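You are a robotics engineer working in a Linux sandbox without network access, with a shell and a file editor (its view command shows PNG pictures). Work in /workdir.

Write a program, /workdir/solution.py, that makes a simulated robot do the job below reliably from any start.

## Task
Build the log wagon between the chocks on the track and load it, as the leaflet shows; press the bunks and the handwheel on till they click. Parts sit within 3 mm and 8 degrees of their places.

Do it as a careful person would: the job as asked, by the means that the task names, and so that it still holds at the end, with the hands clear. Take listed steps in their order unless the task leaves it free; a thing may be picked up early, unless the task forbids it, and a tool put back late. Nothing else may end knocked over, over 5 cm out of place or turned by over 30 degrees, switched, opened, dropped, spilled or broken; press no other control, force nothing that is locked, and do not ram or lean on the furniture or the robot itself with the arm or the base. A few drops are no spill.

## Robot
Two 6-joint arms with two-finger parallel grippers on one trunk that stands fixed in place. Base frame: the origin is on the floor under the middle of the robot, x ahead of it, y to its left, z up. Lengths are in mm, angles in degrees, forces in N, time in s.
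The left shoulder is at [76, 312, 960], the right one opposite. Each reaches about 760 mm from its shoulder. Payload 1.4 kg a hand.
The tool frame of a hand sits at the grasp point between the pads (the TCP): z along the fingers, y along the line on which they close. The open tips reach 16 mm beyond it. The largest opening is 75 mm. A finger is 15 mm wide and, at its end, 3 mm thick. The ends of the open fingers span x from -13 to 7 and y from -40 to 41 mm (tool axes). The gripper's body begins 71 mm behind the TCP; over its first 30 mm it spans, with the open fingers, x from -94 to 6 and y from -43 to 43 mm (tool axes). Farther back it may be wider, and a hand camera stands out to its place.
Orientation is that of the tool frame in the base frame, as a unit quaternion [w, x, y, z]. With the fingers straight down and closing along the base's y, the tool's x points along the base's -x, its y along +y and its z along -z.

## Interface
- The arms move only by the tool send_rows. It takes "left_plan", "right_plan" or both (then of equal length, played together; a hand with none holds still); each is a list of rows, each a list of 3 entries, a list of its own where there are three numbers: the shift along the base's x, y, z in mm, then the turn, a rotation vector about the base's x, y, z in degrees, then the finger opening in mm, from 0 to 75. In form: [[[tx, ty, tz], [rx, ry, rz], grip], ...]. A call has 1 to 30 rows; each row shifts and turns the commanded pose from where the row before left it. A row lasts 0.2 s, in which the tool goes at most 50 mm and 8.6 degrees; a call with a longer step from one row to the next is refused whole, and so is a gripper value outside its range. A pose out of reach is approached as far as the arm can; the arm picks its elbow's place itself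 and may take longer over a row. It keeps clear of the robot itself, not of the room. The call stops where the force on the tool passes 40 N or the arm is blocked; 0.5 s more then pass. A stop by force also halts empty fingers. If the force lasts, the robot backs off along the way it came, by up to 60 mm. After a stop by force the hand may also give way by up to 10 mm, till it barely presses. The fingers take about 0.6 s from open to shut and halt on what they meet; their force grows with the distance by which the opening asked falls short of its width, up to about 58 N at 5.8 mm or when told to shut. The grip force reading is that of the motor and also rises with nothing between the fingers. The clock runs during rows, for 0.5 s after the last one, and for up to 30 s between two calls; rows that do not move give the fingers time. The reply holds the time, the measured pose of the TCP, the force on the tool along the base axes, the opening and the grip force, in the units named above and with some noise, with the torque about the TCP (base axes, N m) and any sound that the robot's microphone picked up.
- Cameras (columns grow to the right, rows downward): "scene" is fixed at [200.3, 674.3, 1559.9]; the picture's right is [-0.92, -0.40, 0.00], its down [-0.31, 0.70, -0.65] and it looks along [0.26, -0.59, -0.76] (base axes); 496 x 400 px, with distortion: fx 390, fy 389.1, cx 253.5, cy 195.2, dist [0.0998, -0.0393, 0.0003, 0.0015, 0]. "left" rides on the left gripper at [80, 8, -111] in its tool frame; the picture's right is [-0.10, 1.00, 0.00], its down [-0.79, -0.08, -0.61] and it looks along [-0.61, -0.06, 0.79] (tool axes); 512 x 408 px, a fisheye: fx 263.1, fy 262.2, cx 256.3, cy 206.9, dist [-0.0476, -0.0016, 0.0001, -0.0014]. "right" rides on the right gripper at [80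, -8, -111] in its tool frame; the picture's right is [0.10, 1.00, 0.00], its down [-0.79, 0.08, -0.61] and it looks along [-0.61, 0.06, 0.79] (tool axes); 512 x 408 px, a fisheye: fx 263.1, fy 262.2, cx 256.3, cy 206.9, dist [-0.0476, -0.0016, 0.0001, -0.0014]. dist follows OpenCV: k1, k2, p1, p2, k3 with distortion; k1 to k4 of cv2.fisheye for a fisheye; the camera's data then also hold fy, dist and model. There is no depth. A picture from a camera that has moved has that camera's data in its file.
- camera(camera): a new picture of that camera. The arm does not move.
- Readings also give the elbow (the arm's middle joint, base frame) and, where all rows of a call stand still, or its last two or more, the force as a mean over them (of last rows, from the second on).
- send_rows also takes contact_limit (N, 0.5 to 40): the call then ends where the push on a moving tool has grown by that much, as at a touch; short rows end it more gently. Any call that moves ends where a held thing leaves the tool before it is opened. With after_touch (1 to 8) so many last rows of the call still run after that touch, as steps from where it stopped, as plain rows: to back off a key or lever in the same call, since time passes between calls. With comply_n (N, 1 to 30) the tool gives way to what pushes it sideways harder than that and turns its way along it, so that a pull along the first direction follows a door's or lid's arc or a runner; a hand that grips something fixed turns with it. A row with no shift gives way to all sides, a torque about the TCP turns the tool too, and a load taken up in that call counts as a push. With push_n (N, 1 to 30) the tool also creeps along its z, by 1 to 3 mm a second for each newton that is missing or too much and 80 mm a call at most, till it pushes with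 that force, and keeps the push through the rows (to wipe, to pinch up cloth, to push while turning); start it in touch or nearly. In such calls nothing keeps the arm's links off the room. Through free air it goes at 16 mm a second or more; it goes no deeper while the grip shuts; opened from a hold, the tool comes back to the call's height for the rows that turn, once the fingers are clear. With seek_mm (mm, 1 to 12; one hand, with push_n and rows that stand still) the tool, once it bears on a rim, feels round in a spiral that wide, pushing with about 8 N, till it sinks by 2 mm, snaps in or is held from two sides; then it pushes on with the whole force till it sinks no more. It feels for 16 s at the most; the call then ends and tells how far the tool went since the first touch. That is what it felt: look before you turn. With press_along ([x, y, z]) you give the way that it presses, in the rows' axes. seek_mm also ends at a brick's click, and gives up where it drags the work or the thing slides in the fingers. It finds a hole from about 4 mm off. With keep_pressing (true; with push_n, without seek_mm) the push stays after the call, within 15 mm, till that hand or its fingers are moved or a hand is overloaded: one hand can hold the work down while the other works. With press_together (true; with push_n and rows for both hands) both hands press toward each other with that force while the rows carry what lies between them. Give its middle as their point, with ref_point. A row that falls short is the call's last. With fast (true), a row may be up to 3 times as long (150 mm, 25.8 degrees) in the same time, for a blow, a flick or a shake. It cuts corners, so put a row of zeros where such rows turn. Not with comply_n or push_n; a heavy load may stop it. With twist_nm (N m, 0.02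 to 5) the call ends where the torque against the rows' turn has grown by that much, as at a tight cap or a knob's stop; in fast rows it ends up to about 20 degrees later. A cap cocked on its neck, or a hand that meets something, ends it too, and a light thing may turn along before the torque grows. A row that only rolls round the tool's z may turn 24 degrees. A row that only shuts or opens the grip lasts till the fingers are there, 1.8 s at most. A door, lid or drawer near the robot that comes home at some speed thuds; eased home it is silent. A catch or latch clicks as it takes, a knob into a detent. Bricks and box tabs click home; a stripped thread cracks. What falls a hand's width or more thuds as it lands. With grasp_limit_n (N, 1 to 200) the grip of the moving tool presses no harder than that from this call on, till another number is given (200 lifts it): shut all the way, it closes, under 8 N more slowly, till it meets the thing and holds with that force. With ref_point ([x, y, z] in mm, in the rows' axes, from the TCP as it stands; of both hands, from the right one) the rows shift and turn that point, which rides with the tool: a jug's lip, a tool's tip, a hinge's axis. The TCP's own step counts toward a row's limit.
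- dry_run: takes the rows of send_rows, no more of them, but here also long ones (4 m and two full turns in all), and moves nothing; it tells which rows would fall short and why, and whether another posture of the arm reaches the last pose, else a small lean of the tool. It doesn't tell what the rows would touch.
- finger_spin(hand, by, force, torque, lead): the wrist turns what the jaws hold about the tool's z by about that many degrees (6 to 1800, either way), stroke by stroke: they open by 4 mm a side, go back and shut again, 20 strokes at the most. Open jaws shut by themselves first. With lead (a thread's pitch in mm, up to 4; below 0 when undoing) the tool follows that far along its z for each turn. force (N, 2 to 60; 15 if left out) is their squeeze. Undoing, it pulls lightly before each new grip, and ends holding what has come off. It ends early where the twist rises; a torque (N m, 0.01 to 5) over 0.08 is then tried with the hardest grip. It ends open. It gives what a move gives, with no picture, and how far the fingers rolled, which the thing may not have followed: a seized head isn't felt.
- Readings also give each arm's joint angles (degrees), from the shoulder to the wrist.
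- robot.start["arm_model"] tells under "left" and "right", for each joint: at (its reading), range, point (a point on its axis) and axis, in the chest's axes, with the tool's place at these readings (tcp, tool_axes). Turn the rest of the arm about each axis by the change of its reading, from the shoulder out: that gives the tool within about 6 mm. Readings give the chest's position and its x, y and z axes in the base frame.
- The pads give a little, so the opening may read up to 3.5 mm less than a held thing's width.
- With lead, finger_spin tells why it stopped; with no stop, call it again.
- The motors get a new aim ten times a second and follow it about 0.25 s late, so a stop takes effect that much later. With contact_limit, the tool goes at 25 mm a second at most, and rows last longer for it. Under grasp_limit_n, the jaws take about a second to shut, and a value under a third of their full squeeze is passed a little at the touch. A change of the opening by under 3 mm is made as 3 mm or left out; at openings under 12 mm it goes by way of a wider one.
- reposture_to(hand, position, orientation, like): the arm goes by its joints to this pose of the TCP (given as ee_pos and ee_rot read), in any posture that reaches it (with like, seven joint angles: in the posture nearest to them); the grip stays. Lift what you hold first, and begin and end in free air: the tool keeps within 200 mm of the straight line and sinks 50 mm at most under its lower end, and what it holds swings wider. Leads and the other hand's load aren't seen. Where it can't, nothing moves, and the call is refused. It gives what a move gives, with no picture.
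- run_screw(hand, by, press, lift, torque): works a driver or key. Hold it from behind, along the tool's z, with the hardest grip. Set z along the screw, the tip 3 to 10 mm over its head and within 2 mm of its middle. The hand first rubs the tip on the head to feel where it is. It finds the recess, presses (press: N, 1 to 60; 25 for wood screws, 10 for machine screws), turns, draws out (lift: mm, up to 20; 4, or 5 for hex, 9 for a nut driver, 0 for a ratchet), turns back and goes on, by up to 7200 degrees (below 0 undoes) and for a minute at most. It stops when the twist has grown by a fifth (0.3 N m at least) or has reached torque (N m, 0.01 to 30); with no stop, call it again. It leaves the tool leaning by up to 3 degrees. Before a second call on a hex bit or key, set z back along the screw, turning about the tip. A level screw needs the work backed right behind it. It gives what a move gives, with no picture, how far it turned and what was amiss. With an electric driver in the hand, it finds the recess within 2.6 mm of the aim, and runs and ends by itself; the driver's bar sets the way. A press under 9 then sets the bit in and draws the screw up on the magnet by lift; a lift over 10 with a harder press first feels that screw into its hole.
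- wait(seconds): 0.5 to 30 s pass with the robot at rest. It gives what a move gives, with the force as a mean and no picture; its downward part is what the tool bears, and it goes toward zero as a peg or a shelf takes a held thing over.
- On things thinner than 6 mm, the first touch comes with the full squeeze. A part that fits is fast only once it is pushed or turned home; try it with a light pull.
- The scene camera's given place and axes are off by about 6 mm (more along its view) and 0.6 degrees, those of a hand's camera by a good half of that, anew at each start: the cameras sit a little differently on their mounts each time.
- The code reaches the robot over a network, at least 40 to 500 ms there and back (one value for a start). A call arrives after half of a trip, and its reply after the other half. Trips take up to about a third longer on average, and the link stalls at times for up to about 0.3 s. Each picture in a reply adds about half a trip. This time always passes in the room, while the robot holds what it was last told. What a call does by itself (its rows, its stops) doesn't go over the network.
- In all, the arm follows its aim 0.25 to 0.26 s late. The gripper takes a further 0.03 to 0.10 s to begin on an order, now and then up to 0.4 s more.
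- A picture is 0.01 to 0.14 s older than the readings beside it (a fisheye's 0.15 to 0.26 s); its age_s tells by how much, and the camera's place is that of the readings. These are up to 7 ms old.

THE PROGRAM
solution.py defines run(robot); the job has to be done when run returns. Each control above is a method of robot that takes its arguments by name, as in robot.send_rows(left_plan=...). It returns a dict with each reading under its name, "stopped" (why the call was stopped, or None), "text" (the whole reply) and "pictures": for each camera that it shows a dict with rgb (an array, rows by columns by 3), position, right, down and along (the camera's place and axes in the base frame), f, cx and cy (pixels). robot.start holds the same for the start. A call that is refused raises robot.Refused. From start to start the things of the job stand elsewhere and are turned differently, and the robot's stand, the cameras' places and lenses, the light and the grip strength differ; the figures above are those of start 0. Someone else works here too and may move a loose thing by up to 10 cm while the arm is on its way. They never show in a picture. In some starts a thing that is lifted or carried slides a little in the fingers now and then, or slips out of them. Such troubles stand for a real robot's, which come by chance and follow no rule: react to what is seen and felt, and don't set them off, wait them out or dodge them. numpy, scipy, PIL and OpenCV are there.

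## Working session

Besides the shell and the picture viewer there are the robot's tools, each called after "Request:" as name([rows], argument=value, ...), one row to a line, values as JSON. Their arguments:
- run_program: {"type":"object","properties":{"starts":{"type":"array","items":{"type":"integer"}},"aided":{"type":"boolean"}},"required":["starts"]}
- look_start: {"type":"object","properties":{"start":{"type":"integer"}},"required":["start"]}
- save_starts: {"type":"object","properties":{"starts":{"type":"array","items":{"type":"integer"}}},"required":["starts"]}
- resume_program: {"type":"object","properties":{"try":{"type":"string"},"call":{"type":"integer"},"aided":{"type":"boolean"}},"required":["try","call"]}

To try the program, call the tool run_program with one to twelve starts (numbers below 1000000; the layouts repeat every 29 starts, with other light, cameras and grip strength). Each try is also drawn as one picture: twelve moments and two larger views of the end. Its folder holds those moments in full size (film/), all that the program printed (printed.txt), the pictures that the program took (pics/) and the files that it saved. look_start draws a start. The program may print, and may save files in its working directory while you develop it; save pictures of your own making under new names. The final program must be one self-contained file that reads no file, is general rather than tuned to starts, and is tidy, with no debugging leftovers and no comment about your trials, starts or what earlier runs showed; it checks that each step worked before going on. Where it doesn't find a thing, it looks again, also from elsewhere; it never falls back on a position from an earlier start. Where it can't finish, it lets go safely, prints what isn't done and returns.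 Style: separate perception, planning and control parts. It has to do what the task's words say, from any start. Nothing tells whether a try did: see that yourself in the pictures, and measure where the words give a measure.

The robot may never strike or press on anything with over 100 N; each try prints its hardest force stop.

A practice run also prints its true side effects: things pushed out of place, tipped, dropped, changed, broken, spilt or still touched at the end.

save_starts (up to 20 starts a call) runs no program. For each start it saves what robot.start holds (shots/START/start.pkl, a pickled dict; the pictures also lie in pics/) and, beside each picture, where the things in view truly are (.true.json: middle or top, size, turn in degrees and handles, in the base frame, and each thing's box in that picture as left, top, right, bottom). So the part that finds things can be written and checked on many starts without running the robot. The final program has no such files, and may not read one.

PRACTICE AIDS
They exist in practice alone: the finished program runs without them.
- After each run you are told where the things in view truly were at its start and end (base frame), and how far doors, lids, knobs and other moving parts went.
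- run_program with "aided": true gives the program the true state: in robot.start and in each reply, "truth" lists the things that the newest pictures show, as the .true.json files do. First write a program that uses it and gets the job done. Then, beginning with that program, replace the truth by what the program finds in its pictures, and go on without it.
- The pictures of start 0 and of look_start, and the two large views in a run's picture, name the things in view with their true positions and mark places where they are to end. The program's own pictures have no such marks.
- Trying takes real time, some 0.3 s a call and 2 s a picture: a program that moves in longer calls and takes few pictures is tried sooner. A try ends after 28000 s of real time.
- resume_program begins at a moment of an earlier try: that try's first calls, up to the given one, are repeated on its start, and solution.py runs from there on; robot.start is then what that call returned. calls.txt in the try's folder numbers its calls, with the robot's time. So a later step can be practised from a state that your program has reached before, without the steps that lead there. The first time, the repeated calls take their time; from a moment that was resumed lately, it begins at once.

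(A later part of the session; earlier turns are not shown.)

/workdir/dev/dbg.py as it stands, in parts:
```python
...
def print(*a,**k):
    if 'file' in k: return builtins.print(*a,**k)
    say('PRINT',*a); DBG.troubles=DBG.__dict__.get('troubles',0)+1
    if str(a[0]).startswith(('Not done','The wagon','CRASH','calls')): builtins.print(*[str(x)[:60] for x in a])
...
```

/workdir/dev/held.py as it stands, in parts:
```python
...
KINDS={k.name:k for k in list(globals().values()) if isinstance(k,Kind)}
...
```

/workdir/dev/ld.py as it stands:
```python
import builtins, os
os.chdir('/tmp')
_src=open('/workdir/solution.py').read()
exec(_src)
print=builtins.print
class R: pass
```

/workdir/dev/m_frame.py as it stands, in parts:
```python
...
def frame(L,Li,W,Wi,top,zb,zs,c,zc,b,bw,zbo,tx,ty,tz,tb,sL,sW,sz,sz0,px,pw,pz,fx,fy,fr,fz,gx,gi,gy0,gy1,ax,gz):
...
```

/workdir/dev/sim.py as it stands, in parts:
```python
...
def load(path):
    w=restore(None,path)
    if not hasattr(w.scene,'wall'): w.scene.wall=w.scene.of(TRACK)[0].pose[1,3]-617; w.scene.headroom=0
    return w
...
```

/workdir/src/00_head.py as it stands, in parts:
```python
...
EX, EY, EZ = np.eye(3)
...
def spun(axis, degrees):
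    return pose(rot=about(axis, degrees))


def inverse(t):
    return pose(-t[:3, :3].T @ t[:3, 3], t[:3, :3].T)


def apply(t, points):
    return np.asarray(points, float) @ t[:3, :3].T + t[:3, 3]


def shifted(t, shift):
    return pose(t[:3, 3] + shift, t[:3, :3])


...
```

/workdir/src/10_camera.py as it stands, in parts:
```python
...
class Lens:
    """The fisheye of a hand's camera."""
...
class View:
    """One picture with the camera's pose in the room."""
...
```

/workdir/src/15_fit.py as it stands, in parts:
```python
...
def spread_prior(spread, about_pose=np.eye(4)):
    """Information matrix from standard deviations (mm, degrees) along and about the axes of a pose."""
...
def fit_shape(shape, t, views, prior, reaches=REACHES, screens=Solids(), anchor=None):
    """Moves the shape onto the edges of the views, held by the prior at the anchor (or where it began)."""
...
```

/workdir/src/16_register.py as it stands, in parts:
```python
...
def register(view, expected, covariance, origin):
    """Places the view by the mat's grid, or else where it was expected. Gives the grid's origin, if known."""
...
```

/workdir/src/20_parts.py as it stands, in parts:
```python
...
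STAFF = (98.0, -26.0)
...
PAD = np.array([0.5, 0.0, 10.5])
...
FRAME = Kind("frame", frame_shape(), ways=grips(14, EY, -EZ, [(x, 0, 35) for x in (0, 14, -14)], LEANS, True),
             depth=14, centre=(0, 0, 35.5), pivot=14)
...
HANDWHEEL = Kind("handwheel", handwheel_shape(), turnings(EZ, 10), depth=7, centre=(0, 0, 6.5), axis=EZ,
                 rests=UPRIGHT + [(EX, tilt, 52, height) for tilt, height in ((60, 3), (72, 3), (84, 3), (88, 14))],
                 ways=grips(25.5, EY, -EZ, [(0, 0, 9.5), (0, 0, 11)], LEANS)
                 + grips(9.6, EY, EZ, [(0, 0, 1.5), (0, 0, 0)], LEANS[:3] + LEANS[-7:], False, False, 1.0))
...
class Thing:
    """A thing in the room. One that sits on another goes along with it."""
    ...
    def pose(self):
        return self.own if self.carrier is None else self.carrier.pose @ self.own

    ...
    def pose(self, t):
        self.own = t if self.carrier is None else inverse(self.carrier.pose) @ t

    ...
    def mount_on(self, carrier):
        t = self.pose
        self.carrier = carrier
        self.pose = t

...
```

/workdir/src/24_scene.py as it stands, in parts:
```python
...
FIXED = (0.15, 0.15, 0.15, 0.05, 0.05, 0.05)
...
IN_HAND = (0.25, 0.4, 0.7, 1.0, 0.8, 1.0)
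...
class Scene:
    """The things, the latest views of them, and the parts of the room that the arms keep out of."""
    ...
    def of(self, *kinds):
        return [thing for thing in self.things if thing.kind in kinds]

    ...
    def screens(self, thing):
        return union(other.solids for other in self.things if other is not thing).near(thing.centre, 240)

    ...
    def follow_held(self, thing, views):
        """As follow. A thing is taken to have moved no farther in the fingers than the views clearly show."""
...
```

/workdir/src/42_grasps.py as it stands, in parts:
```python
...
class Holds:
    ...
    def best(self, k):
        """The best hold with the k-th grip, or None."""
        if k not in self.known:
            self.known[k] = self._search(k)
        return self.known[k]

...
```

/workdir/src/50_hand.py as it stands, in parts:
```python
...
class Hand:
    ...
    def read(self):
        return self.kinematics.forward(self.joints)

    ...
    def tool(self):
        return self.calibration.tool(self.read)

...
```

View /workdir/v/a.png

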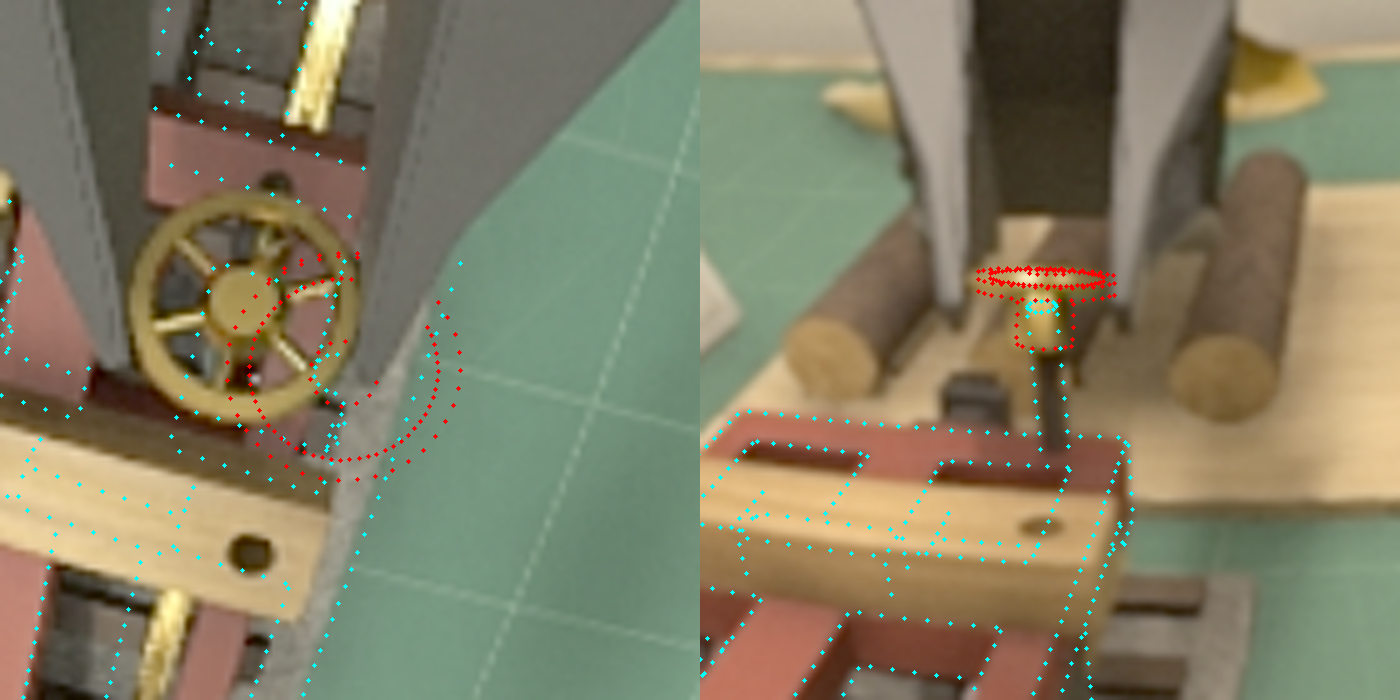

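```bash
cd /workdir && cat > dev/off303.py <<'P'
import json,pickle,sys
exec(open('/workdir/dev/held.py').read().split("if __name__")[0])
d='/workdir/runs/086_start303'; lens={s:Lens(p) for s,p in pickle.load(open(d+'/lens.pkl','rb')).items() if s!='scene'}
ws={n:pickle.load(open(d+'/w/%03d.pkl'%n,'rb')) for n in (618,619)}
ref={w['side']:w for w in ws.values()}
things=[Thing(KINDS[a],b) for a,b,c in ref['right']['things'] if a!='handwheel']; scene=Scene(); scene.things=things; frame=scene.of(FRAME)[0]
def js(run,name):
    p=json.load(open(f'/workdir/runs/{run}/pics/{name}.json')); p['rgb']=cv2.imread(f'/workdir/runs/{run}/pics/{name}.png')[...,::-1].copy(); return p
def placed(name,opening):
    side=name.split('_')[1]; v=View(js('085_start303',name),lens[side],opening); v.mount=ref[side]['mount']; best=None
    register(v,v.pose,np.diag(np.r_[[15]*3,np.radians([4]*3)]**2),None); p0=v.pose
    for dx,dy in itertools.product(range(-40,41,5),range(-40,41,5)):
        v.pose=shifted(p0,np.array([dx,dy,0],float)); f=fit_shape(FRAME.shape,frame.pose,[v],spread_prior((5,5,1,0.5,0.5,1)),(6,4,3,1.5),scene.screens(frame))
        if best is None or f.support>best[0]: best=(f.support,frame.pose@inverse(f.pose)@v.pose)
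    v.pose=best[1]; print(name,'grid %.2f'%v.share,'frame support %.2f'%best[0],v.pose[:3,3],v.pose[:3,2]); return v
goal=frame.pose@pose((*STAFF,64))
if __name__=='__main__':
  out={}
  for names in (('688_right','689_left'),('615_right','616_left'),('612_right','613_left')):
    views=[placed(names[0],24),placed(names[1],ref['left']['opening'])]; res=[]; out[names]=[v.pose for v in views]
    for dy,dz,a in itertools.product((-8,-4,0,4,8),(0,5,10,15,20,25),(-20,0,20)):
        f=fit_shape(HANDWHEEL.shape,shifted(goal@spun(EY,a),np.array([0,dy,dz],float)),views,spread_prior((3,3,3,8,8,8)))
        e=inverse(goal)@f.pose; res.append((round(f.support,2),*np.round(e[:3,3],0),*np.round(np.degrees(e[:2,2]),0),*[round(fit_shape(HANDWHEEL.shape,f.pose,[v],spread_prior(FIXED),(1.5,)).support,2) for v in views]))
    for r in sorted(set(res),reverse=True)[:5]: print(*r)
  pickle.dump(out,open('/tmp/off303.pkl','wb'))
P
time timeout 300 python dev/off303.py 2>&1 | tail -24 | cut -c1-200
```

```text
688_right grid 0.97 frame support 0.65 [506.4 -45.3 981.6] [ 0.1  0.3 -1. ]
689_left grid 0.92 frame support 0.66 [456.6 198.5 940.7] [ 0.2 -1.  -0. ]
0.74 -5.0 -0.0 2.0 28.0 1.0 0.75 0.64
0.69 -3.0 0.0 1.0 17.0 -1.0 0.72 0.63
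0.69 -4.0 1.0 1.0 21.0 -6.0 0.71 0.6
0.52 -1.0 1.0 -0.0 16.0 -1.0 0.39 0.62
0.49 1.0 0.0 11.0 18.0 -0.0 0.52 0.39
615_right grid 0.97 frame support 0.76 [509.2 -50.3 992.7] [ 0.   0.3 -0.9]
616_left grid 0.92 frame support 0.77 [454.2 196.8 943.1] [ 0.2 -1.  -0. ]
0.66 -2.0 -2.0 15.0 11.0 3.0 0.71 0.59
0.61 -2.0 -1.0 16.0 14.0 -1.0 0.68 0.55
0.57 -5.0 -1.0 12.0 17.0 -1.0 0.72 0.38
0.52 0.0 -1.0 15.0 11.0 3.0 0.41 0.58
0.49 -5.0 -1.0 16.0 10.0 4.0 0.37 0.56
612_right grid 0.96 frame support 0.76 [ 512.1  -52.7 1008.3] [ 0.   0.3 -0.9]
613_left grid 0.93 frame support 0.76 [453.8 197.  943.3] [ 0.2 -1.  -0. ]
0.45 -8.0 -0.0 19.0 18.0 3.0 0.49 0.31
0.44 4.0 -0.0 26.0 -17.0 2.0 0.49 0.4
0.44 2.0 -1.0 25.0 -9.0 4.0 0.48 0.4
0.44 -5.0 1.0 21.0 8.0 -4.0 0.46 0.4
0.42 8.0 1.0 26.0 4.0 -4.0 0.35 0.46
real	1m0.387s
user	1m0.598s
sys	0m0.133s
```

```bash
cd /workdir && cat > dev/off303b.py <<'P'
exec(open('/workdir/dev/off303.py').read().split("if __name__")[0])
out=pickle.load(open('/tmp/off303.pkl','rb'))
for names,hs in ((('615_right','616_left'),(12,15,18)),(('688_right','689_left'),(0,2,4))):
    views=[]
    for name,p in zip(names,out[names]):
        side=name.split('_')[1]; v=View(js('085_start303',name),lens[side],24 if side=='right' else ref['left']['opening']); v.mount=ref[side]['mount']; v.pose=p; views.append(v)
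    pad=apply(views[0].tool,PAD); print(names,'pad in goal axes',apply(inverse(goal),pad),'closing',goal[:3,:3].T@views[0].tool[:3,1],'z',goal[:3,:3].T@views[0].tool[:3,2])
    for h in hs:
      for dx in (-2,0,2):
        th=Thing(HANDWHEEL,goal@pose((dx,0 if h<8 else -1.5,h))); th.mount_on(views[0]); sc=Scene(); sc.things=things+[th]
        kept=fit_shape(HANDWHEEL.shape,th.pose,views,spread_prior(IN_HAND),screens=sc.screens(th))
        f,_=sc.follow_held(th,views); e=inverse(goal)@f.pose; k=inverse(goal)@kept.pose
        print(h,dx,'kept %.2f'%kept.support,k[:3,3],np.degrees(k[:2,2]),'-> %.2f'%f.support,e[:3,3],np.degrees(e[:2,2]))
P
python dev/off303b.py 2>&1 | tail -22 | cut -c1-170; grep -n "HANDWHEEL: Look" -A2 src/22_find.py | cut -c1-200; grep -n "class Look" -A10 src/22_find.py; grep -h "align\|PLAN handwheel" runs/08[346]*/log.txt | grep -A1 "PLAN handwheel" | grep align | awk '{print $NF}' | sort -n | tr '\n' ' '
```

```text
Traceback (most recent call last):
  File "/workdir/dev/off303b.py", line 1, in <module>
    exec(open('/workdir/dev/off303.py').read().split("if __name__")[0])
    ~~~~^^^^^^^^^^^^^^^^^^^^^^^^^^^^^^^^^^^^^^^^^^^^^^^^^^^^^^^^^^^^^^^
  File "<string>", line 2
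    exec(open('/workdir/dev/held.py').read().split("
                                                   ^
SyntaxError: unterminated string literal (detected at line 2)
109:    HANDWHEEL: Look(2.5, [(np.r_[RIM, [(0, 0, 11), (0, 0, 8)]], "brass", 1.0), (RIM * [1.7, 1.7, 1], "brass", -1.0)],
110-                    [np.eye(3)] + stances([(EY, 35)], 45), [np.eye(4), pose((0, 0, 20.5), about(EX, 180))], 15, 0.4, 0.2),
111-    BUNK: Look(3, painted(BUNK.shape.body, "oak", 3, 26) + [(np.array([(0, 35 * s, 14) for s in SIDES]), "dark", 0.2)],
0.1 0.2 0.2 0.2 0.3 0.3 0.4 0.4 0.4 0.4 0.5 0.5 0.5 0.5 0.6 0.6 0.6 0.6 0.7 0.7 0.8 0.9 0.9 1.0 1.2 1.4 1.5 
```

```bash
cd /workdir && sed -i "1s/.*/exec(open('\/workdir\/dev\/off303.py').read().split('if __name__==')[0])/" dev/off303b.py; python dev/off303b.py 2>&1 | tail -22 | cut -c1-170
```

```text
('615_right', '616_left') pad in goal axes [-1.8 -1.2 23.7] closing [-0.2  1.   0. ] z [-0.8 -0.1 -0.6]
12 -2 kept 0.46 [-1.4 -1.1 13.3] [0.7 0.8] -> 0.43 [-1.7 -0.9 12.7] [-0.3 -0.1]
12 0 kept 0.44 [-0.3 -1.2 13.7] [0.  0.7] -> 0.44 [-0.2 -1.1 13.6] [0.1 0.2]
12 2 kept 0.34 [ 2.1 -1.5 12.8] [ 0.3 -0.1] -> 0.66 [-2.  -1.6 15.5] [11.6  2.4]
15 -2 kept 0.49 [-1.2 -1.2 14.2] [1.4 0.8] -> 0.67 [-2.1 -1.6 15.5] [11.4  2.6]
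15 0 kept 0.46 [-0.3 -1.2 14.9] [0.1 0.6] -> 0.67 [-2.  -1.6 15.5] [11.3  2.6]
15 2 kept 0.39 [ 1.1 -1.1 14.9] [-1.5  0.7] -> 0.66 [-2.  -1.6 15.4] [11.   2.7]
18 -2 kept 0.34 [-1.9 -1.5 17.9] [-0.1  0.1] -> 0.69 [-5.3 -2.1 16.3] [27.4  5.6]
18 0 kept 0.40 [ 0.7 -1.3 18. ] [1.  0.3] -> 0.37 [ 0.3 -1.3 17.5] [0.6 0.1]
18 2 kept 0.37 [ 1.6 -1.3 18.9] [-0.3  0.5] -> 0.66 [-2.  -1.6 15.5] [10.9  2.8]
('688_right', '689_left') pad in goal axes [-1.  -0.3 10.4] closing [-0.2  1.   0. ] z [-0.8 -0.1 -0.6]
0 -2 kept 0.42 [-1.4  0.  -1. ] [1.2 0.2] -> 0.68 [-5.7 -0.9  1.7] [29.   3.7]
0 0 kept 0.41 [-0.3  0.1 -0.1] [-0.2  0.3] -> 0.40 [-0.3  0.1  0. ] [0.  0.2]
0 2 kept 0.44 [ 1.1 -0.2  2.3] [-0.7 -0.4] -> 0.67 [-2.9 -0.4  0.8] [16.2  0.8]
2 -2 kept 0.35 [-2.1  0.   3. ] [ 0.1 -0. ] -> 0.72 [-5.2 -0.8  1.9] [27.1  3. ]
2 0 kept 0.47 [ 0.6 -0.2  2.5] [ 0.9 -0.4] -> 0.45 [ 0.5 -0.3  2.5] [ 0.3 -0.1]
2 2 kept 0.45 [ 1.2 -0.2  2.8] [-0.6 -0.4] -> 0.43 [ 1.4 -0.3  3.2] [-0.4  0. ]
4 -2 kept 0.36 [-2.  -0.   3.6] [ 0.3 -0. ] -> 0.37 [-1.9 -0.1  3.7] [ 0.2 -0.1]
4 0 kept 0.45 [ 0.8 -0.2  3.1] [ 0.9 -0.4] -> 0.43 [ 0.5 -0.3  2.9] [ 0.5 -0.2]
4 2 kept 0.42 [ 2.1 -0.1  5.7] [-0.4 -0.3] -> 0.67 [-2.9 -0.4  0.9] [16.3  0.9]
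```

```bash
cd /workdir; ls src; wc -l src/*; cat src/20_parts.py
```

```text
00_head.py
05_solids.py
10_camera.py
12_fingers.py
15_fit.py
16_register.py
20_parts.py
22_find.py
24_scene.py
30_arm.py
40_paths.py
42_grasps.py
43_pushes.py
44_raking.py
50_hand.py
60_worker.py
61_search.py
62_place.py
70_job.py
   101 src/00_head.py
   159 src/05_solids.py
   162 src/10_camera.py
    52 src/12_fingers.py
   153 src/15_fit.py
    53 src/16_register.py
   300 src/20_parts.py
   273 src/22_find.py
   165 src/24_scene.py
   169 src/30_arm.py
   203 src/40_paths.py
   200 src/42_grasps.py
    64 src/43_pushes.py
    63 src/44_raking.py
   251 src/50_hand.py
   232 src/60_worker.py
   132 src/61_search.py
   192 src/62_place.py
   243 src/70_job.py
  3167 total
# ======================================================================================================
# The kit: shapes of the things, and their places on the wagon
# ======================================================================================================

BOARD_Z = 8.0
AXLE_X = 52.0
AXLE_Z = 42.0
SEAT_Z = 9.5
DECK_Z = 41.0
STAFF = (98.0, -26.0)
TOLERANCE = 3.1


def both_ways(half):
    return -half, half


def track_shape():
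    parts = [box(both_ways(140), both_ways(55), (0, 10.5))]
    parts += [box(28.1 * (k - 4.5) + np.array([-6, 6]), both_ways(46), (9, 14)) for k in range(10)]
    for side in SIDES:
        rail = 24 * side + np.array([-1.4, 1.4])
        parts.append(box(both_ways(140), rail, (13, 26)))
        parts += [box(a * AXLE_X + b * np.array([14.3, 19]), rail, (25, 32)) for a in SIDES for b in SIDES]
    return Shape(union(parts), 5.0)


def frame_shape():
    parts = [box(both_ways(93), both_ways(7), (29.5, DECK_Z)), cylinder((*STAFF, 40), (*STAFF, 70.8), 2.5)]
    for s in SIDES:
        parts += [box(both_ways(93), (30 * s, 38 * s), (29.5, DECK_Z)), box((92.2 * s, 104 * s), both_ways(38), (22.6, DECK_Z)),
                  box((43 * s, 61 * s), both_ways(31), (29.5, DECK_Z)), box((48.1 * s, 55.9 * s), both_ways(11.9), (40, 49)),
                  box((100 * s, 124 * s), both_ways(10), (18.6, 22)), box((110.2 * s, 117.8 * s), both_ways(3.8), (21, 29))]
        for r in SIDES:
            parts.append(box((41 * s, 63 * s), (30 * r, 37 * r), (SEAT_Z + 3, 30)))
            parts += [box(AXLE_X * s + k * np.array([3.5, 11]), (30 * r, 37 * r), (0, 14)) for k in SIDES]
    return Shape(union(parts), 3.5)


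def wheelset_shape():
    parts = [cylinder((0, -38, 0), (0, 38, 0), 3)]
    for s in SIDES:
        parts += [cylinder((0, a * s, 0), (0, b * s, 0), r) for a, b, r in ((20.3, 21.2, 18), (21, 27.6, 16))]
    return Shape(union(parts), 3.0, rings=[((0, 27.9 * s, 0), 13.2, s * EY) for s in SIDES])


def coupler_shape():
    return Shape(union([box((-19.7, -2.8), both_ways(8.85), (0, 9.6)), box((-4, 8), both_ways(3.9), (0.2, 8.2)),
                        box((7.4, 12.4), both_ways(7.65), (0.3, 11.8)), box((12, 19.8), (2.5, 7.65), (0.3, 11.8)),
                        box((16.8, 19.8), (-2.5, 3.5), (0.3, 11.8))]), 1.8)


def handwheel_shape():
    hub = cylinder((0, 0, 0), (0, 0, 10.5), 4.8) + cylinder((0, 0, 11), (0, 0, 13), 3.6)
    return Shape(hub + cylinder((0, 0, 9.9), (0, 0, 12), 12.5), 2.0, rings=[((0, 0, 12), 10.1, EZ)])


def bunk_shape():
    holes = [((0, 35 * s, 14), 3.15, EZ) for s in SIDES]
    return Shape(box(both_ways(8.9), both_ways(43.9), (0, 14)), 3.0, rings=holes,
                 slot=box(both_ways(4.1), both_ways(12.1), (0, 8)))


def stake_shape():
    return Shape(cylinder((0, 0, 9.2), (0, 0, 60), 3.7) + cylinder((0, 0, 0.3), (0, 0, 10), 2.85), 2.0)


def log_shape():
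    sawn_ends = [((75 * s, 0, 0), radius, s * EX) for s in SIDES for radius in (14.25, 14.55)]
    return Shape(cylinder((-75, 0, 0), (75, 0, 0), 14.7), 5.0, rings=sawn_ends)


def frame_board_shape():
    return Shape(box(both_ways(90), both_ways(145), (0, BOARD_Z)) + box((39.6, 57.5), (-138, 5), (7, 20)), 6.0)


def stake_holes():
    return [pose((48.4, y, 10.7)) for y in (-122, -85, -48, -11)]


def log_board_shape():
    return Shape(box(both_ways(110), both_ways(145), (0, BOARD_Z)), 6.0)


def leaflet_shape():
    lean = pose((-97, 0, 0), about(EY, 27.5))
    return Shape(box((0, 150), both_ways(210), (0, 297)).at(lean), 9.0, box((0, 0.8), both_ways(210), (0, 297)).at(lean))


PAD = np.array([0.5, 0.0, 10.5])
Grip = collections.namedtuple("Grip", "pose width cost fitting rough", defaults=[False])
Rest = collections.namedtuple("Rest", "released settled")


def way_out(tool):
    """The way in which open fingers leave a part: as nearly upward as their pads allow."""
    return unit(EZ - tool[:3, 1] * tool[2, 1])


def tip_depth(lean):
    """How far the fingertips reach below the middle of the pads at a lean."""
    return 5.5 * np.cos(np.radians(lean)) + 6 * np.sin(np.radians(lean))


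def grips(width, closing, down, points, leans, both_hands=False, fitting=True, cost=0.0):
    """Ways to hold a part, with the middle of the pads at each point; the first is the best.

    A lean turns the hand about the line on which it closes, its camera going down. Only a fitting grip
    serves to put the part in its place."""
    found = []
    for sign, (rank, point), lean in itertools.product(SIDES if both_hands else (1,), enumerate(points), leans):
        y = sign * np.array(closing, float)
        rot = np.array([np.cross(y, down), y, down]).T @ about(EY, -lean)
        found.append(Grip(pose(point - rot @ PAD, rot), width, cost + 0.25 * rank + ((lean - 10) / 28) ** 2, fitting))
    return found


def turnings(axis, step, flip=None):
    spins = [spun(axis, angle) for angle in range(0, 360, step)]
    return spins if flip is None else spins + [spun(flip, 180) @ spin for spin in spins]


UPRIGHT = [(EX, 0, 0, 0)]


def topplings(axis, angles):
    """A block stands upright, or is let go at a tilt about an axis and falls to the nearest of these angles."""
    return UPRIGHT + [(axis, settled + 32 * side, settled, 3) for settled in angles for side in SIDES]


class Kind:
    """A kind of part: its shape, the turns that leave it the same, how to hold it and lay it, and how deep it goes in.

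    A rest is an axis, the angles about it at which the part is let go and settles, and the height that it falls.
    One with a pivot also goes in a little tilted about that line along its x, which lets the arm reach farther."""

    def __init__(self, name, shape, symmetries=(np.eye(4),), ways=(), depth=0.0, centre=(0, 0, 0), axis=None,
                 rests=UPRIGHT, pivot=None):
        self.name, self.shape, self.depth, self.centre, self.axis = name, shape, depth, np.array(centre, float), axis
        self.symmetries, self.grips = np.array(symmetries), list(ways)
        self.tilts = {} if pivot is None else {
            angle: pose(pivot * EZ) @ spun(EX, angle) @ pose(-pivot * EZ) for angle in (-9, -7, -5, -3, 3, 5, 7, 9)}
        self.radius = np.linalg.norm(shape.hull - self.centre, axis=1).max()
        self.rests = [Rest(self.lying(about(line, released), height), self.lying(about(line, settled)))
                      for line, released, settled, height in rests]

    def lying(self, rot, height=0.0):
        """The pose in which it has its middle over the origin and its lowest point at a height."""
        return pose((*-(rot @ self.centre)[:2], height - (self.shape.hull @ rot[2]).min()), rot)

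    def nearest(self, t, goal):
        """Of the poses that look like t, the one that is turned least from the goal."""
        alike = t @ self.symmetries
        best = alike[(alike[:, :3, :3] * goal[:3, :3]).sum((1, 2)).argmax()]
        if self.axis is None:
            return best
        return best @ spun(self.axis, np.degrees(rotvec(best[:3, :3].T @ goal[:3, :3]) @ self.axis))


LEANS = (*range(-40, 40, 10), *range(35, 66, 5))
TRACK = Kind("track", track_shape(), turnings(EZ, 180))
LEAFLET = Kind("leaflet", leaflet_shape(), centre=(-90, 0, 15))
FRAME_BOARD = Kind("frame board", frame_board_shape())
LOG_BOARD = Kind("log board", log_board_shape(), turnings(EZ, 180))
LANDMARKS = (TRACK, FRAME_BOARD, LOG_BOARD, LEAFLET)
WHEELSET = Kind("wheelset", wheelset_shape(), turnings(EY, 10, EZ),
                grips(6, EX, -EZ, [(0, y, 0) for y in (0, 4, -4, 8, -8)], range(0, 56, 5)), 8, axis=EY)
FRAME = Kind("frame", frame_shape(), ways=grips(14, EY, -EZ, [(x, 0, 35) for x in (0, 14, -14)], LEANS, True),
             depth=14, centre=(0, 0, 35.5), pivot=14)
COUPLER = Kind("coupler", coupler_shape(), depth=7, centre=(0, 0, 6), rests=topplings(EX, (0, 90, -90)), pivot=1,
               ways=grips(17.6, EY, -EZ, [(x, 0, z) for z in (7.3, 8.5, 9.7) for x in (-9, -6)], LEANS, True)
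               + [grip for lean in range(0, 51, 10)
                  for grip in grips(12.4, EX, -EZ, [(13.6, 1, 9 + tip_depth(lean))], [lean], True, cost=3.0)]
               + grips(39.4, EX, -EZ, [(0, 2.5, z) for z in (7.5, 9.7)], LEANS, True, False, 1.0)
               + grips(39.4, EX, EY, [(0, 0, 5)], LEANS[:8], True, False, 1.0)
               + grips(39.4, EX, -EY, [(0, 3, 5)], LEANS[:8], True, False, 1.0)
               + grips(39.4, EX, EZ, [(0, 2.5, 3)], LEANS[:8], True, False, 1.0))
BUNK = Kind("bunk", bunk_shape(), turnings(EZ, 180), depth=8, centre=(0, 0, 7),
            rests=topplings(EY, [0]) + [(EX, 90, 90, 0), (EX, 180, 180, 0)],
            ways=grips(18, EX, -EZ, [(0, y, z) for y in (0, 12, -12) for z in (8.5, 10.5)], LEANS)
            + grips(14, EZ, EX, [(x, y, 7) for x in (-5, -2) for y in (0, 22, -22)], LEANS, True, False, 1.0)
            + grips(18, EX, EZ, [(0, y, z) for z in (2.5, 5) for y in (0, 22, -22)], LEANS, False, False, 1.0))
HANDWHEEL = Kind("handwheel", handwheel_shape(), turnings(EZ, 10), depth=7, centre=(0, 0, 6.5), axis=EZ,
                 rests=UPRIGHT + [(EX, tilt, 52, height) for tilt, height in ((60, 3), (72, 3), (84, 3), (88, 14))],
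                 ways=grips(25.5, EY, -EZ, [(0, 0, 9.5), (0, 0, 11)], LEANS)
                 + grips(9.6, EY, EZ, [(0, 0, 1.5), (0, 0, 0)], LEANS[:3] + LEANS[-7:], False, False, 1.0))
STAKE = Kind("stake", stake_shape(), turnings(EZ, 10), depth=9, centre=(0, 0, 30), axis=EZ, rests=[(EX, 90, 90, 0)],
             ways=grips(7.8, EY, -EZ, [(0, 0, 46), (0, 0, 53)], LEANS)
             + grips(7.8, EY, -EZ, [(-4.6, 0, 44)], range(55, 91, 5))
             + grips(7.8, EY, -EZ, [(4.6, 0, 44)], range(-55, -29, 5), cost=3.0)
             + grips(7.8, EY, EX, [(-4.4, 0, 34)], LEANS[2:9], True, False, 1.0))
LOG = Kind("log", log_shape(), turnings(EX, 10, EZ),
           grips(30, EY, -EZ, [(x, 0, z) for x in (0, 14, -14) for z in (0.5, 2.5)], range(-30, 51, 10)), 10, axis=EX)


class Thing:
    """A thing in the room. One that sits on another goes along with it."""

    def __init__(self, kind, t):
        self.kind, self.carrier = kind, None
        self.doubted = self.inspected = self.lost = False
        self.pose = t

    @property
    def pose(self):
        return self.own if self.carrier is None else self.carrier.pose @ self.own

    @pose.setter
    def pose(self, t):
        self.own = t if self.carrier is None else inverse(self.carrier.pose) @ t

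    @property
    def centre(self):
        return apply(self.pose, self.kind.centre)

    @property
    def solids(self):
        return self.kind.shape.body.at(self.pose)

    @property
    def toppled(self):
        """Whether it lies on another side than its foot; which one, only a close look tells."""
        return len(self.kind.rests) > 1 and self.pose[2, 2] < 0.8

    def mount_on(self, carrier):
        t = self.pose
        self.carrier = carrier
        self.pose = t

    def rides_on(self, other):
        return self is other or isinstance(self.carrier, Thing) and self.carrier.rides_on(other)


class Place:
    """Where a part belongs, on the part in the place below. Its way there is straight down, or slants at first."""

    def __init__(self, name, kind, below, own, slant=(0, 0, 0), entry=20.0):
        self.name, self.kind, self.below, self.own, self.part = name, kind, below, own, None
        self.slant, self.entry = np.array(slant, float), kind.depth + entry
        self.snaps, self.clicked, self.tries, self.end_play = kind in (BUNK, HANDWHEEL), False, 0, TOLERANCE

    def over(self, height=0.0):
        aside = self.slant * np.clip(height - self.kind.depth, 0, 22)
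        return self.below.part.pose @ pose(height * EZ + aside) @ self.own

    def miss(self, part):
        """How far a part is from the place: a shift in the place's axes, and an angle."""
        t = self.kind.nearest(inverse(self.over()) @ part.pose, np.eye(4))
        return t[:3, 3], gap(t, np.eye(4))[1]

    def holds(self, part):
        """Whether a part is in the place; one that snaps in may still have to be pressed home."""
        shift, angle = self.miss(part)
        shift[2] -= np.clip(shift[2], 0, self.snaps * (self.kind.depth - 4.5))
        return np.linalg.norm(shift) < TOLERANCE and abs(shift[0]) < self.end_play and angle < 10

    def blocked_by(self, thing):
        """Whether a thing lies in the place or in the last of the way there."""
        shape, skin = self.kind.shape, apply(thing.pose, thing.kind.shape.skin)
        return any(min(shape.body.at(t).distance(skin).min(), thing.solids.distance(apply(t, shape.skin)).min()) < -2
                   for t in map(self.over, (0, 5, 12)))

    def take_in(self, part):
        self.part = part
        part.mount_on(self.below.part)
        part.pose = self.kind.nearest(part.pose, self.over())

    @property
    def filled(self):
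        return self.part is not None and (self.clicked or self.holds(self.part))

    @property
    def done(self):
        return self.clicked if self.snaps else self.filled


def place_of(landmark):
    place = Place(landmark.kind.name, landmark.kind, None, landmark.pose)
    place.part = landmark
    return place


def rack_places(board):
    return [Place("borrowed stake", STAKE, place_of(board), hole) for hole in stake_holes()]


def wagon_places(track):
    """The places of the leaflet's steps, in their order; x runs along the track to the right, y away from the robot."""
    ground, ends, rows = place_of(track), {"left": -1, "right": 1}, {"far": 1, "near": -1}
    wheelsets = [Place(f"{end} wheelset", WHEELSET, ground, pose((s * AXLE_X, 0, AXLE_Z))) for end, s in ends.items()]
    frame = Place("frame", FRAME, ground, pose((0, 0, AXLE_Z - SEAT_Z)))
    couplers = [Place(f"{end} coupler", COUPLER, frame, flat_pose(s * 125.5, 0, 22, 90 - 90 * s), (0.25 * s, 0, 0))
                for end, s in ends.items()]
    bunks = [Place(f"{end} bunk", BUNK, frame, pose((s * AXLE_X, 0, DECK_Z))) for end, s in ends.items()]
    handwheel = Place("handwheel", HANDWHEEL, frame, pose((*STAFF, 64)))
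    stakes = [Place(f"{row} stake of the {bunk.name}", STAKE, bunk, pose((0, 35 * s, 4.3)))
              for row, s in rows.items() for bunk in bunks[::-1]]
    logs = [Place(f"{row} log", LOG, frame, pose((0, 15.4 * s, 70)), (0, -0.35 * s, 0), 48) for row, s in rows.items()]
    logs.append(Place("top log", LOG, frame, pose((0, 0, 95.7))))
    return [*wheelsets, frame, *couplers, *bunks, handwheel, *stakes, *logs]
```

```bash
cd /workdir; cat src/70_job.py
```

```text
# ======================================================================================================
# Control: the job
# ======================================================================================================

FITTINGS = {BUNK: Pressing, LOG: Laying}


class Job(Searcher):
    """Fills the wagon's places one after the other, and makes good what goes wrong on the way."""

    def __init__(self, robot):
        super().__init__(robot)
        self.places, self.efforts, self.tried = [], collections.Counter(), []
        self.bound_for, self.rack, self.reviewed = None, None, False

    def build(self):
        self.survey()
        self.places = wagon_places(self.scene.of(TRACK)[0])
        self.fill()

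    def fill(self):
        while max(self.efforts.values(), default=0) < 16:
            place = self.next_place()
            self.efforts[place] += 1
            try:
                if self.link.popped:
                    self.find_unsnapped()
                elif self.doubts():
                    self.clear_doubts()
                elif place:
                    self.reviewed = False
                    self.work_on(place)
                elif self.reviewed:
                    return
                else:
                    self.review()
            except Trouble as trouble:
                print(f"{place.name if place else 'last look'}: {trouble}")
                self.break_off()

    def break_off(self):
        for hand in self.hands:
            with contextlib.suppress(Trouble):
                self.withdraw(hand)

    def finish(self):
        """Leaves the hands empty and clear of the wagon."""
        self.break_off()
        for hand, get_rid in itertools.product(self.hands, (self.put_away, self.leave)):
            with contextlib.suppress(Trouble):
                if hand.held:
                    get_rid(hand)
        for hand in self.hands:
            with contextlib.suppress(Trouble):
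                self.park(hand)

    def holder(self, thing):
        return next((hand for hand in self.hands if hand.held is thing), None)

    def in_place(self, thing):
        return any(place.part is thing and place.filled for place in self.places)

    def loose(self, kind):
        return [thing for thing in self.scene.of(kind) if not self.in_place(thing)]

    def next_place(self):
        """The first place that lacks its part. A part that has come to lie in an empty place counts as put in."""
        for place in self.places:
            for part in self.loose(place.kind) if place.below.part and not place.filled else ():
                if place.holds(part) and not self.holder(part):
                    place.take_in(part)
        return next((place for place in self.places if not place.done), None)

    def doubts(self):
        """The things that were not where they had been, or seem to have left their places.

        While a hand is full, only those of the wagon count."""
        busy = any(hand.held for hand in self.hands)
        return [thing for thing in self.scene.things if not self.holder(thing)
                and (thing.doubted and not busy or thing.carrier and (thing.doubted or not self.in_place(thing)))]

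    def clear_doubts(self):
        for thing in self.doubts():
            place = next((place for place in self.places if place.part is thing), None)
            found = thing.pose if place and place.clicked else self.search(thing.kind, thing)
            thing.doubted, thing.inspected, thing.lost = False, True, found is None
            if found is not None:
                thing.pose = thing.kind.nearest(found, thing.pose)
                if place and place.below.kind is TRACK and not place.filled:
                    self.scene.take_along(place)
                if place and thing.kind is FRAME and thing.carrier:
                    self.scene.roll_along(place)
            if not self.in_place(thing):
                thing.mount_on(None)

    def find_unsnapped(self):
        """After a pop, the snapped part that stands highest is the one that has come off."""
        self.link.popped, heights = False, {}
        for place in (place for place in self.places if place.clicked):
            found = self.inspect(place.part)
            if found is not None:
                place.part.pose = place.kind.nearest(found, place.part.pose)
            heights[place] = np.inf if found is None else place.miss(place.part)[0][2]
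        if heights:
            place = max(heights, key=heights.get)
            place.clicked, place.tries, place.part.doubted = False, 0, heights[place] == np.inf

    def blockers(self, place):
        """What lies in a place or over it, the topmost first: all but the parts up to it and what rides on such a part."""
        fine = [other.part for other in self.places[:self.places.index(place) + 1] if other.filled]
        things = [thing for thing in self.scene.things if thing.kind not in LANDMARKS and thing not in fine
                  and thing.carrier not in self.scene.of(place.kind)]
        return sorted(filter(place.blocked_by, things), key=lambda thing: -thing.centre[2])

    def plan_clearing(self, parts):
        """A part to set down on the mat, and how: by one of its own grips, or else pinched as it lies."""
        arms = [hand.arm for hand in self.hands]
        for rough, part in itertools.product((False, True), parts):
            transfer = Route(arms, part, as_it_lies(part) if rough else part.kind, None, self.scene, self.tried).nearer()
            if transfer:
                return part, transfer
        return None

    def plan_unloading(self, place):
        """How to take off the last of the later parts beside a place, where they leave the fingers no room."""
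        middle = apply(place.over(), [place.kind.centre])
        later = [other.part for other in self.places[self.places.index(place) + 1:]
                 if other.filled and not other.clicked and other.part.solids.distance(middle)[0] < 60]
        clearing = self.plan_clearing(later[-1:])
        if clearing is None:
            raise Trouble("no hand has room to put it in")
        return clearing

    def plan(self, place, parts):
        """Which of the parts to move next for a place, and how."""
        arms = [hand.arm for hand in self.hands]
        routes = [Route(arms, part, part.kind, place.over(), self.scene, self.tried) for part in parts]
        if not any(route.can_put() for route in routes):
            return self.plan_unloading(place)
        best, limit = None, np.inf
        for route in routes:
            transfer = route.direct(limit)
            if transfer:
                best, limit = (route.part, transfer), transfer.cost
        limit -= DETOUR
        for route in routes:
            transfer = route.staged(limit)
            if transfer:
                best, limit = (route.part, transfer), transfer.cost - 2
        return best or self.plan_clearing(parts)

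    def work_on(self, place):
        """Takes one step towards filling a place."""
        hand = next((hand for hand in self.hands if hand.held), None)
        bound_for, self.bound_for = self.bound_for, None
        if hand and bound_for and bound_for in (place, self.rack):
            return self.fit(hand, bound_for)
        if hand:
            part = hand.held
            self.put_away(hand)
            part.doubted = True
            return
        parts, blockers = self.loose(place.kind), self.blockers(place)
        if len(blockers) == 1 and blockers[0] in parts and not place.filled:
            parts = blockers
        elif clearing := self.plan_clearing(blockers[:1]):
            return self.carry_out(place, *clearing)
        if place.filled:
            return Snapping(self, place).run()
        if plan := parts and self.plan(place, parts):
            return self.carry_out(place, *plan)
        for part in parts:
            part.doubted = not part.inspected
        if not self.doubts() and not self.rake_nearer(parts):
            self.find_another(place)

    def find_another(self, place):
        found = self.search(place.kind)
        if found is None:
            self.efforts[place] += 5
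            raise Trouble(f"no {place.kind.name} was found that a hand can take")
        self.scene.things.append(Thing(place.kind, found))

    def rake_nearer(self, parts):
        """Borrows a stake to rake in a part that no hand can grasp where it lies; tells whether it could."""
        for part, hand in itertools.product(parts, self.hands):
            plan = plan_raking(hand.arm, part, [stake for stake in self.loose(STAKE) if stake is not part], self.scene)
            if plan:
                stake, hold = plan
                self.rack = self.scene.rack_hole(stake)
                self.park(self.other(hand))
                self.take(hand, stake, hold)
                self.bound_for = self.rack
                self.rake(hand, part)
                return True
        return False

    def carry_out(self, place, part, transfer):
        hand = self.left if transfer.arm is self.left.arm else self.right
        self.park(self.other(hand))
        self.tried.append(transfer.take.tool)
        self.take(hand, part, transfer.take)
        self.tried[-1] = transfer.put.tool
        if transfer.stage:
            self.set_down(hand, transfer.stage)
            part.doubted |= transfer.take.grip.rough
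        else:
            self.bound_for = place
            self.fit(hand, place)
        if transfer.stage or place.filled:
            self.tried.pop()

    def fit(self, hand, place):
        self.park(self.other(hand))
        FITTINGS.get(place.kind, Fitting)(self, hand, place).run()

    def review(self):
        """Looks over both ends of the wagon, to see whether all is still in its place."""
        frame = self.scene.of(FRAME)[0]
        for side in SIDES:
            point = apply(frame.pose, (75 * side, 0, 65))
            for hand in self.hands:
                self.park(hand)
            eyes = [hand for hand in self.hands if self.face(hand, point, 200, 42, range(-40, 41, 20))]
            parts = [part for part in self.scene.of(COUPLER, HANDWHEEL, STAKE, LOG)
                     if np.linalg.norm(part.centre - point) < 90 and not part.lost]
            if eyes:
                self.see(eyes, {part: LAID if part.kind is LOG else SEATED for part in [frame, *parts]})
        self.reviewed = True


def run(robot):
    job = Job(robot)
    try:
        job.build()
    except Exception as error:
        print("The work broke off:", error)
    job.finish()
    undone = [place.name for place in job.places if not place.done or place.part.lost]
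    if job.places and not undone:
        print("The wagon is built and loaded.")
    else:
        print("Not done:", ", ".join(undone) or "the whole wagon")
```

```bash
cd /workdir; cat src/62_place.py
```

```text
# ======================================================================================================
# Control: putting a part in its place
# ======================================================================================================

class Fitting:
    """Puts the part that a hand holds in a place, while the other hand watches.

    Where the part does not enter, it is tried a little aside: mostly along the pads, where its place is least sure."""

    OFFSETS = ((0, 0), (0, 0), (-1.2, 0), (1.2, 0), (-2.3, 0), (2.3, 0), (0, 0.9), (0, -0.9))

    def __init__(self, worker, hand, place):
        self.worker, self.scene, self.hand, self.place = worker, worker.scene, hand, place
        self.part, self.helper, self.eyes = hand.held, worker.other(hand), [hand]
        self.depth, self.hold, self.turned, self.clicks = place.kind.depth, None, np.eye(4), worker.link.clicks

    def run(self):
        self.bring()
        along = unit(np.cross(self.hold.tool[:3, 1], EZ))
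        for offset in np.array(self.OFFSETS) @ [along, np.cross(EZ, along)]:
            self.align(offset)
            if self.enter(offset):
                break
            self.hand.line(self.tool_at(self.depth + 16), 4, learn=False)
        else:
            raise Trouble(f"the {self.place.name} does not go in")
        if self.worker.link.popped and not self.clicked:
            raise Trouble("a part has come unsnapped")
        self.place.take_in(self.part)
        self.place.clicked = self.place.snaps and self.clicked
        self.worker.let_go(self.hand, self.hold)
        spreads = {self.part: LET_GO} | dict.fromkeys(self.neighbours(), LAID) | self.bearers()
        self.worker.see(self.eyes, spreads, {self.part: [self.place.over()]} | self.rockings())

    @property
    def clicked(self):
        return self.worker.link.clicks > self.clicks

    def goal(self, height):
        return self.place.over(height) @ self.turned

    def tool_at(self, height):
        return self.goal(height) @ inverse(self.part.own)

    def bearers(self):
        """The parts under the place, with how far each may have moved."""
        return {thing: SEATED for thing in self.scene.things
                if self.place.below.part.rides_on(thing) and thing.kind not in LANDMARKS}

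    def neighbours(self):
        """The parts that the work may have pushed aside."""
        return []

    def rockings(self):
        """How the frame may stand while a part bears on it beyond its wheels."""
        below, x = self.place.below, self.place.own[0, 3]
        if abs(x) <= AXLE_X or below.kind is not FRAME:
            return {}
        axle = pose((np.sign(x) * AXLE_X, 0, SEAT_Z))
        return {below.part: [below.over() @ axle @ spun(EY, np.sign(x) * angle) @ inverse(axle) for angle in (0, 1.5, 3, 4.5, 6)]}

    def see(self):
        self.worker.see(self.eyes, {self.part: IN_HAND} | self.bearers(), self.rockings())

    def bring(self):
        """Carries the part to above its place, and brings the other camera to where it sees the work."""
        hand, part, goal = self.hand, self.part, self.place.over()
        self.hold = plan_release(hand.arm, part, hand.opening + 1.5, goal, self.scene.room + self.scene.solids(part), True)
        if self.hold is None:
            raise Trouble(f"the {self.place.name} can't be put in with this grip")
        self.turned = inverse(goal) @ self.hold.tool @ part.own
        self.worker.go(hand, hand.arm.solve(self.tool_at(self.place.entry)))
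        working = union(hand.arm.solids(hand.arm.solve(self.tool_at(height)), hand.opening + 16)
                        for height in (0, self.place.entry + 12))
        point = apply(self.place.over(self.depth / 2), part.kind.centre)
        own_sight = unit(point - apply(self.hold.tool, hand.arm.mount[:3, 3]))
        screens = hand.arm.solids(hand.arm.solve(self.hold.tool), hand.opening) + self.scene.solids(part)
        screens, marks = screens.near(point, 200), apply(self.place.over(self.depth / 2), part.kind.shape.skin[:24])
        mouth = apply(self.place.over(self.depth + 3), 4 * np.array([EX, -EX, EY, -EY, EZ]))

        def fault(eye):
            shown = (1 - screens.hides(marks, eye).mean()) * (1 - 0.6 * screens.hides(mouth, eye).mean())
            return -3 * np.log(max(shown * (1 - (unit(point - eye) @ own_sight) ** 2), 0.01))

        if self.worker.face(self.helper, point, 190, 35, range(-60, 61, 20), working.grown(ARMS_APART) + part.solids, fault):
            self.eyes.append(self.helper)
        self.see()

    def align(self, offset):
        """Brings the part to just above where it enters, by what the cameras see."""
        hand = self.hand
        for attempt in range(4):
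            if attempt or self.place.entry > self.depth + 20:
                hand.line(self.tool_at(self.depth + 17), 4)
            hand.line(self.tool_at(self.depth + 8), 2.5)
            self.see()
            for height in (4.5, 1.5):
                goal = shifted(self.goal(self.depth + height), offset)
                hand.glide(self.part.own[:3, 3], goal[:3, 3])
            if np.linalg.norm((self.part.pose - goal)[:2, 3]) < 0.8 and gap(self.part.pose, goal)[1] < 1.5:
                break

    def lower(self, height, offset):
        """Lets the part down to a height, or till it is held up; gives the height down to which it is both felt and seen."""
        felt = height + self.hand.glide(self.part.own[:3, 3], self.goal(height)[:3, 3] + offset, 0.9, 3)
        self.see()
        return max(felt, self.place.miss(self.part)[0][2])

    def enter(self, offset):
        """Lets the part down into its place, all but the last bit, which it falls; tells whether it went in."""
        if self.lower(self.depth - 3.5, offset) > self.depth - 1.8:
            return False
        return self.lower(2, offset) < self.depth - 2.8


class Laying(Fitting):
    """Puts in a log, which nothing but the hand brings to its place lengthwise.

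    To leave a margin, one that lands near the end of its tolerance is laid again, each time less strictly."""

    def run(self):
        self.place.end_play = 1.8 + 0.5 * self.place.tries
        super().run()
        self.place.tries += 1
        self.place.end_play += 0.8 * self.place.filled

    def neighbours(self):
        return [log for log in self.scene.of(LOG) if log.carrier is self.place.below.part and log is not self.part]

    def enter(self, offset):
        if not super().enter(offset):
            return False
        for _ in range(3):
            if abs(self.place.miss(self.part)[0][0]) < 1.0:
                break
            self.hand.line(self.tool_at(8), 3)
            self.lower(2, np.zeros(3))
        return True


class Pressing(Fitting):
    """Puts in a part and presses it on before it lets go."""

    def enter(self, offset):
        self.lower(self.depth - 4, offset)
        if not self.entered and np.linalg.norm(self.place.miss(self.part)[0][:2]) < 2.5:
            self.hand.feel_in()
            self.see()
        if self.entered and not self.clicked:
            self.hand.glide(self.part.own[:3, 3], self.goal(1)[:3, 3], 0.9, 3)
        if self.entered and not self.clicked:
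            self.worker.press(self.hand)
            if not self.clicked:
                self.see()
        return self.clicked or self.place.holds(self.part)

    @property
    def entered(self):
        return self.clicked or self.place.miss(self.part)[0][2] < self.depth - 2.5


class Snapping:
    """Grasps a part that sits loosely in its place and presses it home, while the other hand keeps the wagon from tipping.

    One that shows to be right down after three full presses is home, though its click was not heard."""

    def __init__(self, worker, place):
        self.worker, self.place, self.part, self.frame = worker, place, place.part, place.below.part
        self.hand = worker.right if place.own[0, 3] > 0 else worker.left
        self.helper = worker.other(self.hand)

    def run(self):
        worker, hand, helper, clicks = self.worker, self.hand, self.helper, self.worker.link.clicks
        self.part.pose = self.place.over(1)
        plan = plan_snapping(hand.arm, helper.arm, self.place, worker.scene)
        if plan is None:
            raise Trouble(f"the hands have no room to press the {self.place.name} on")
        hold, touch = plan
        worker.park(hand)
        worker.touch(helper, touch, self.frame)
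        worker.grasp(hand, self.part, hold)
        try:
            worker.press(hand, [(helper, touch.tip)])
        finally:
            self.place.clicked = worker.link.clicks > clicks
        self.place.tries += 1
        worker.let_go(hand, hold)
        helper.rise(HOVER)
        worker.see([hand, helper], {self.part: SEATED if self.place.clicked else LET_GO, self.frame: SEATED})
        self.place.clicked |= self.place.tries >= 3 and self.place.miss(self.part)[0][2] < 0.7
        if not self.place.clicked:
            raise Trouble(f"the {self.place.name} did not click")
```

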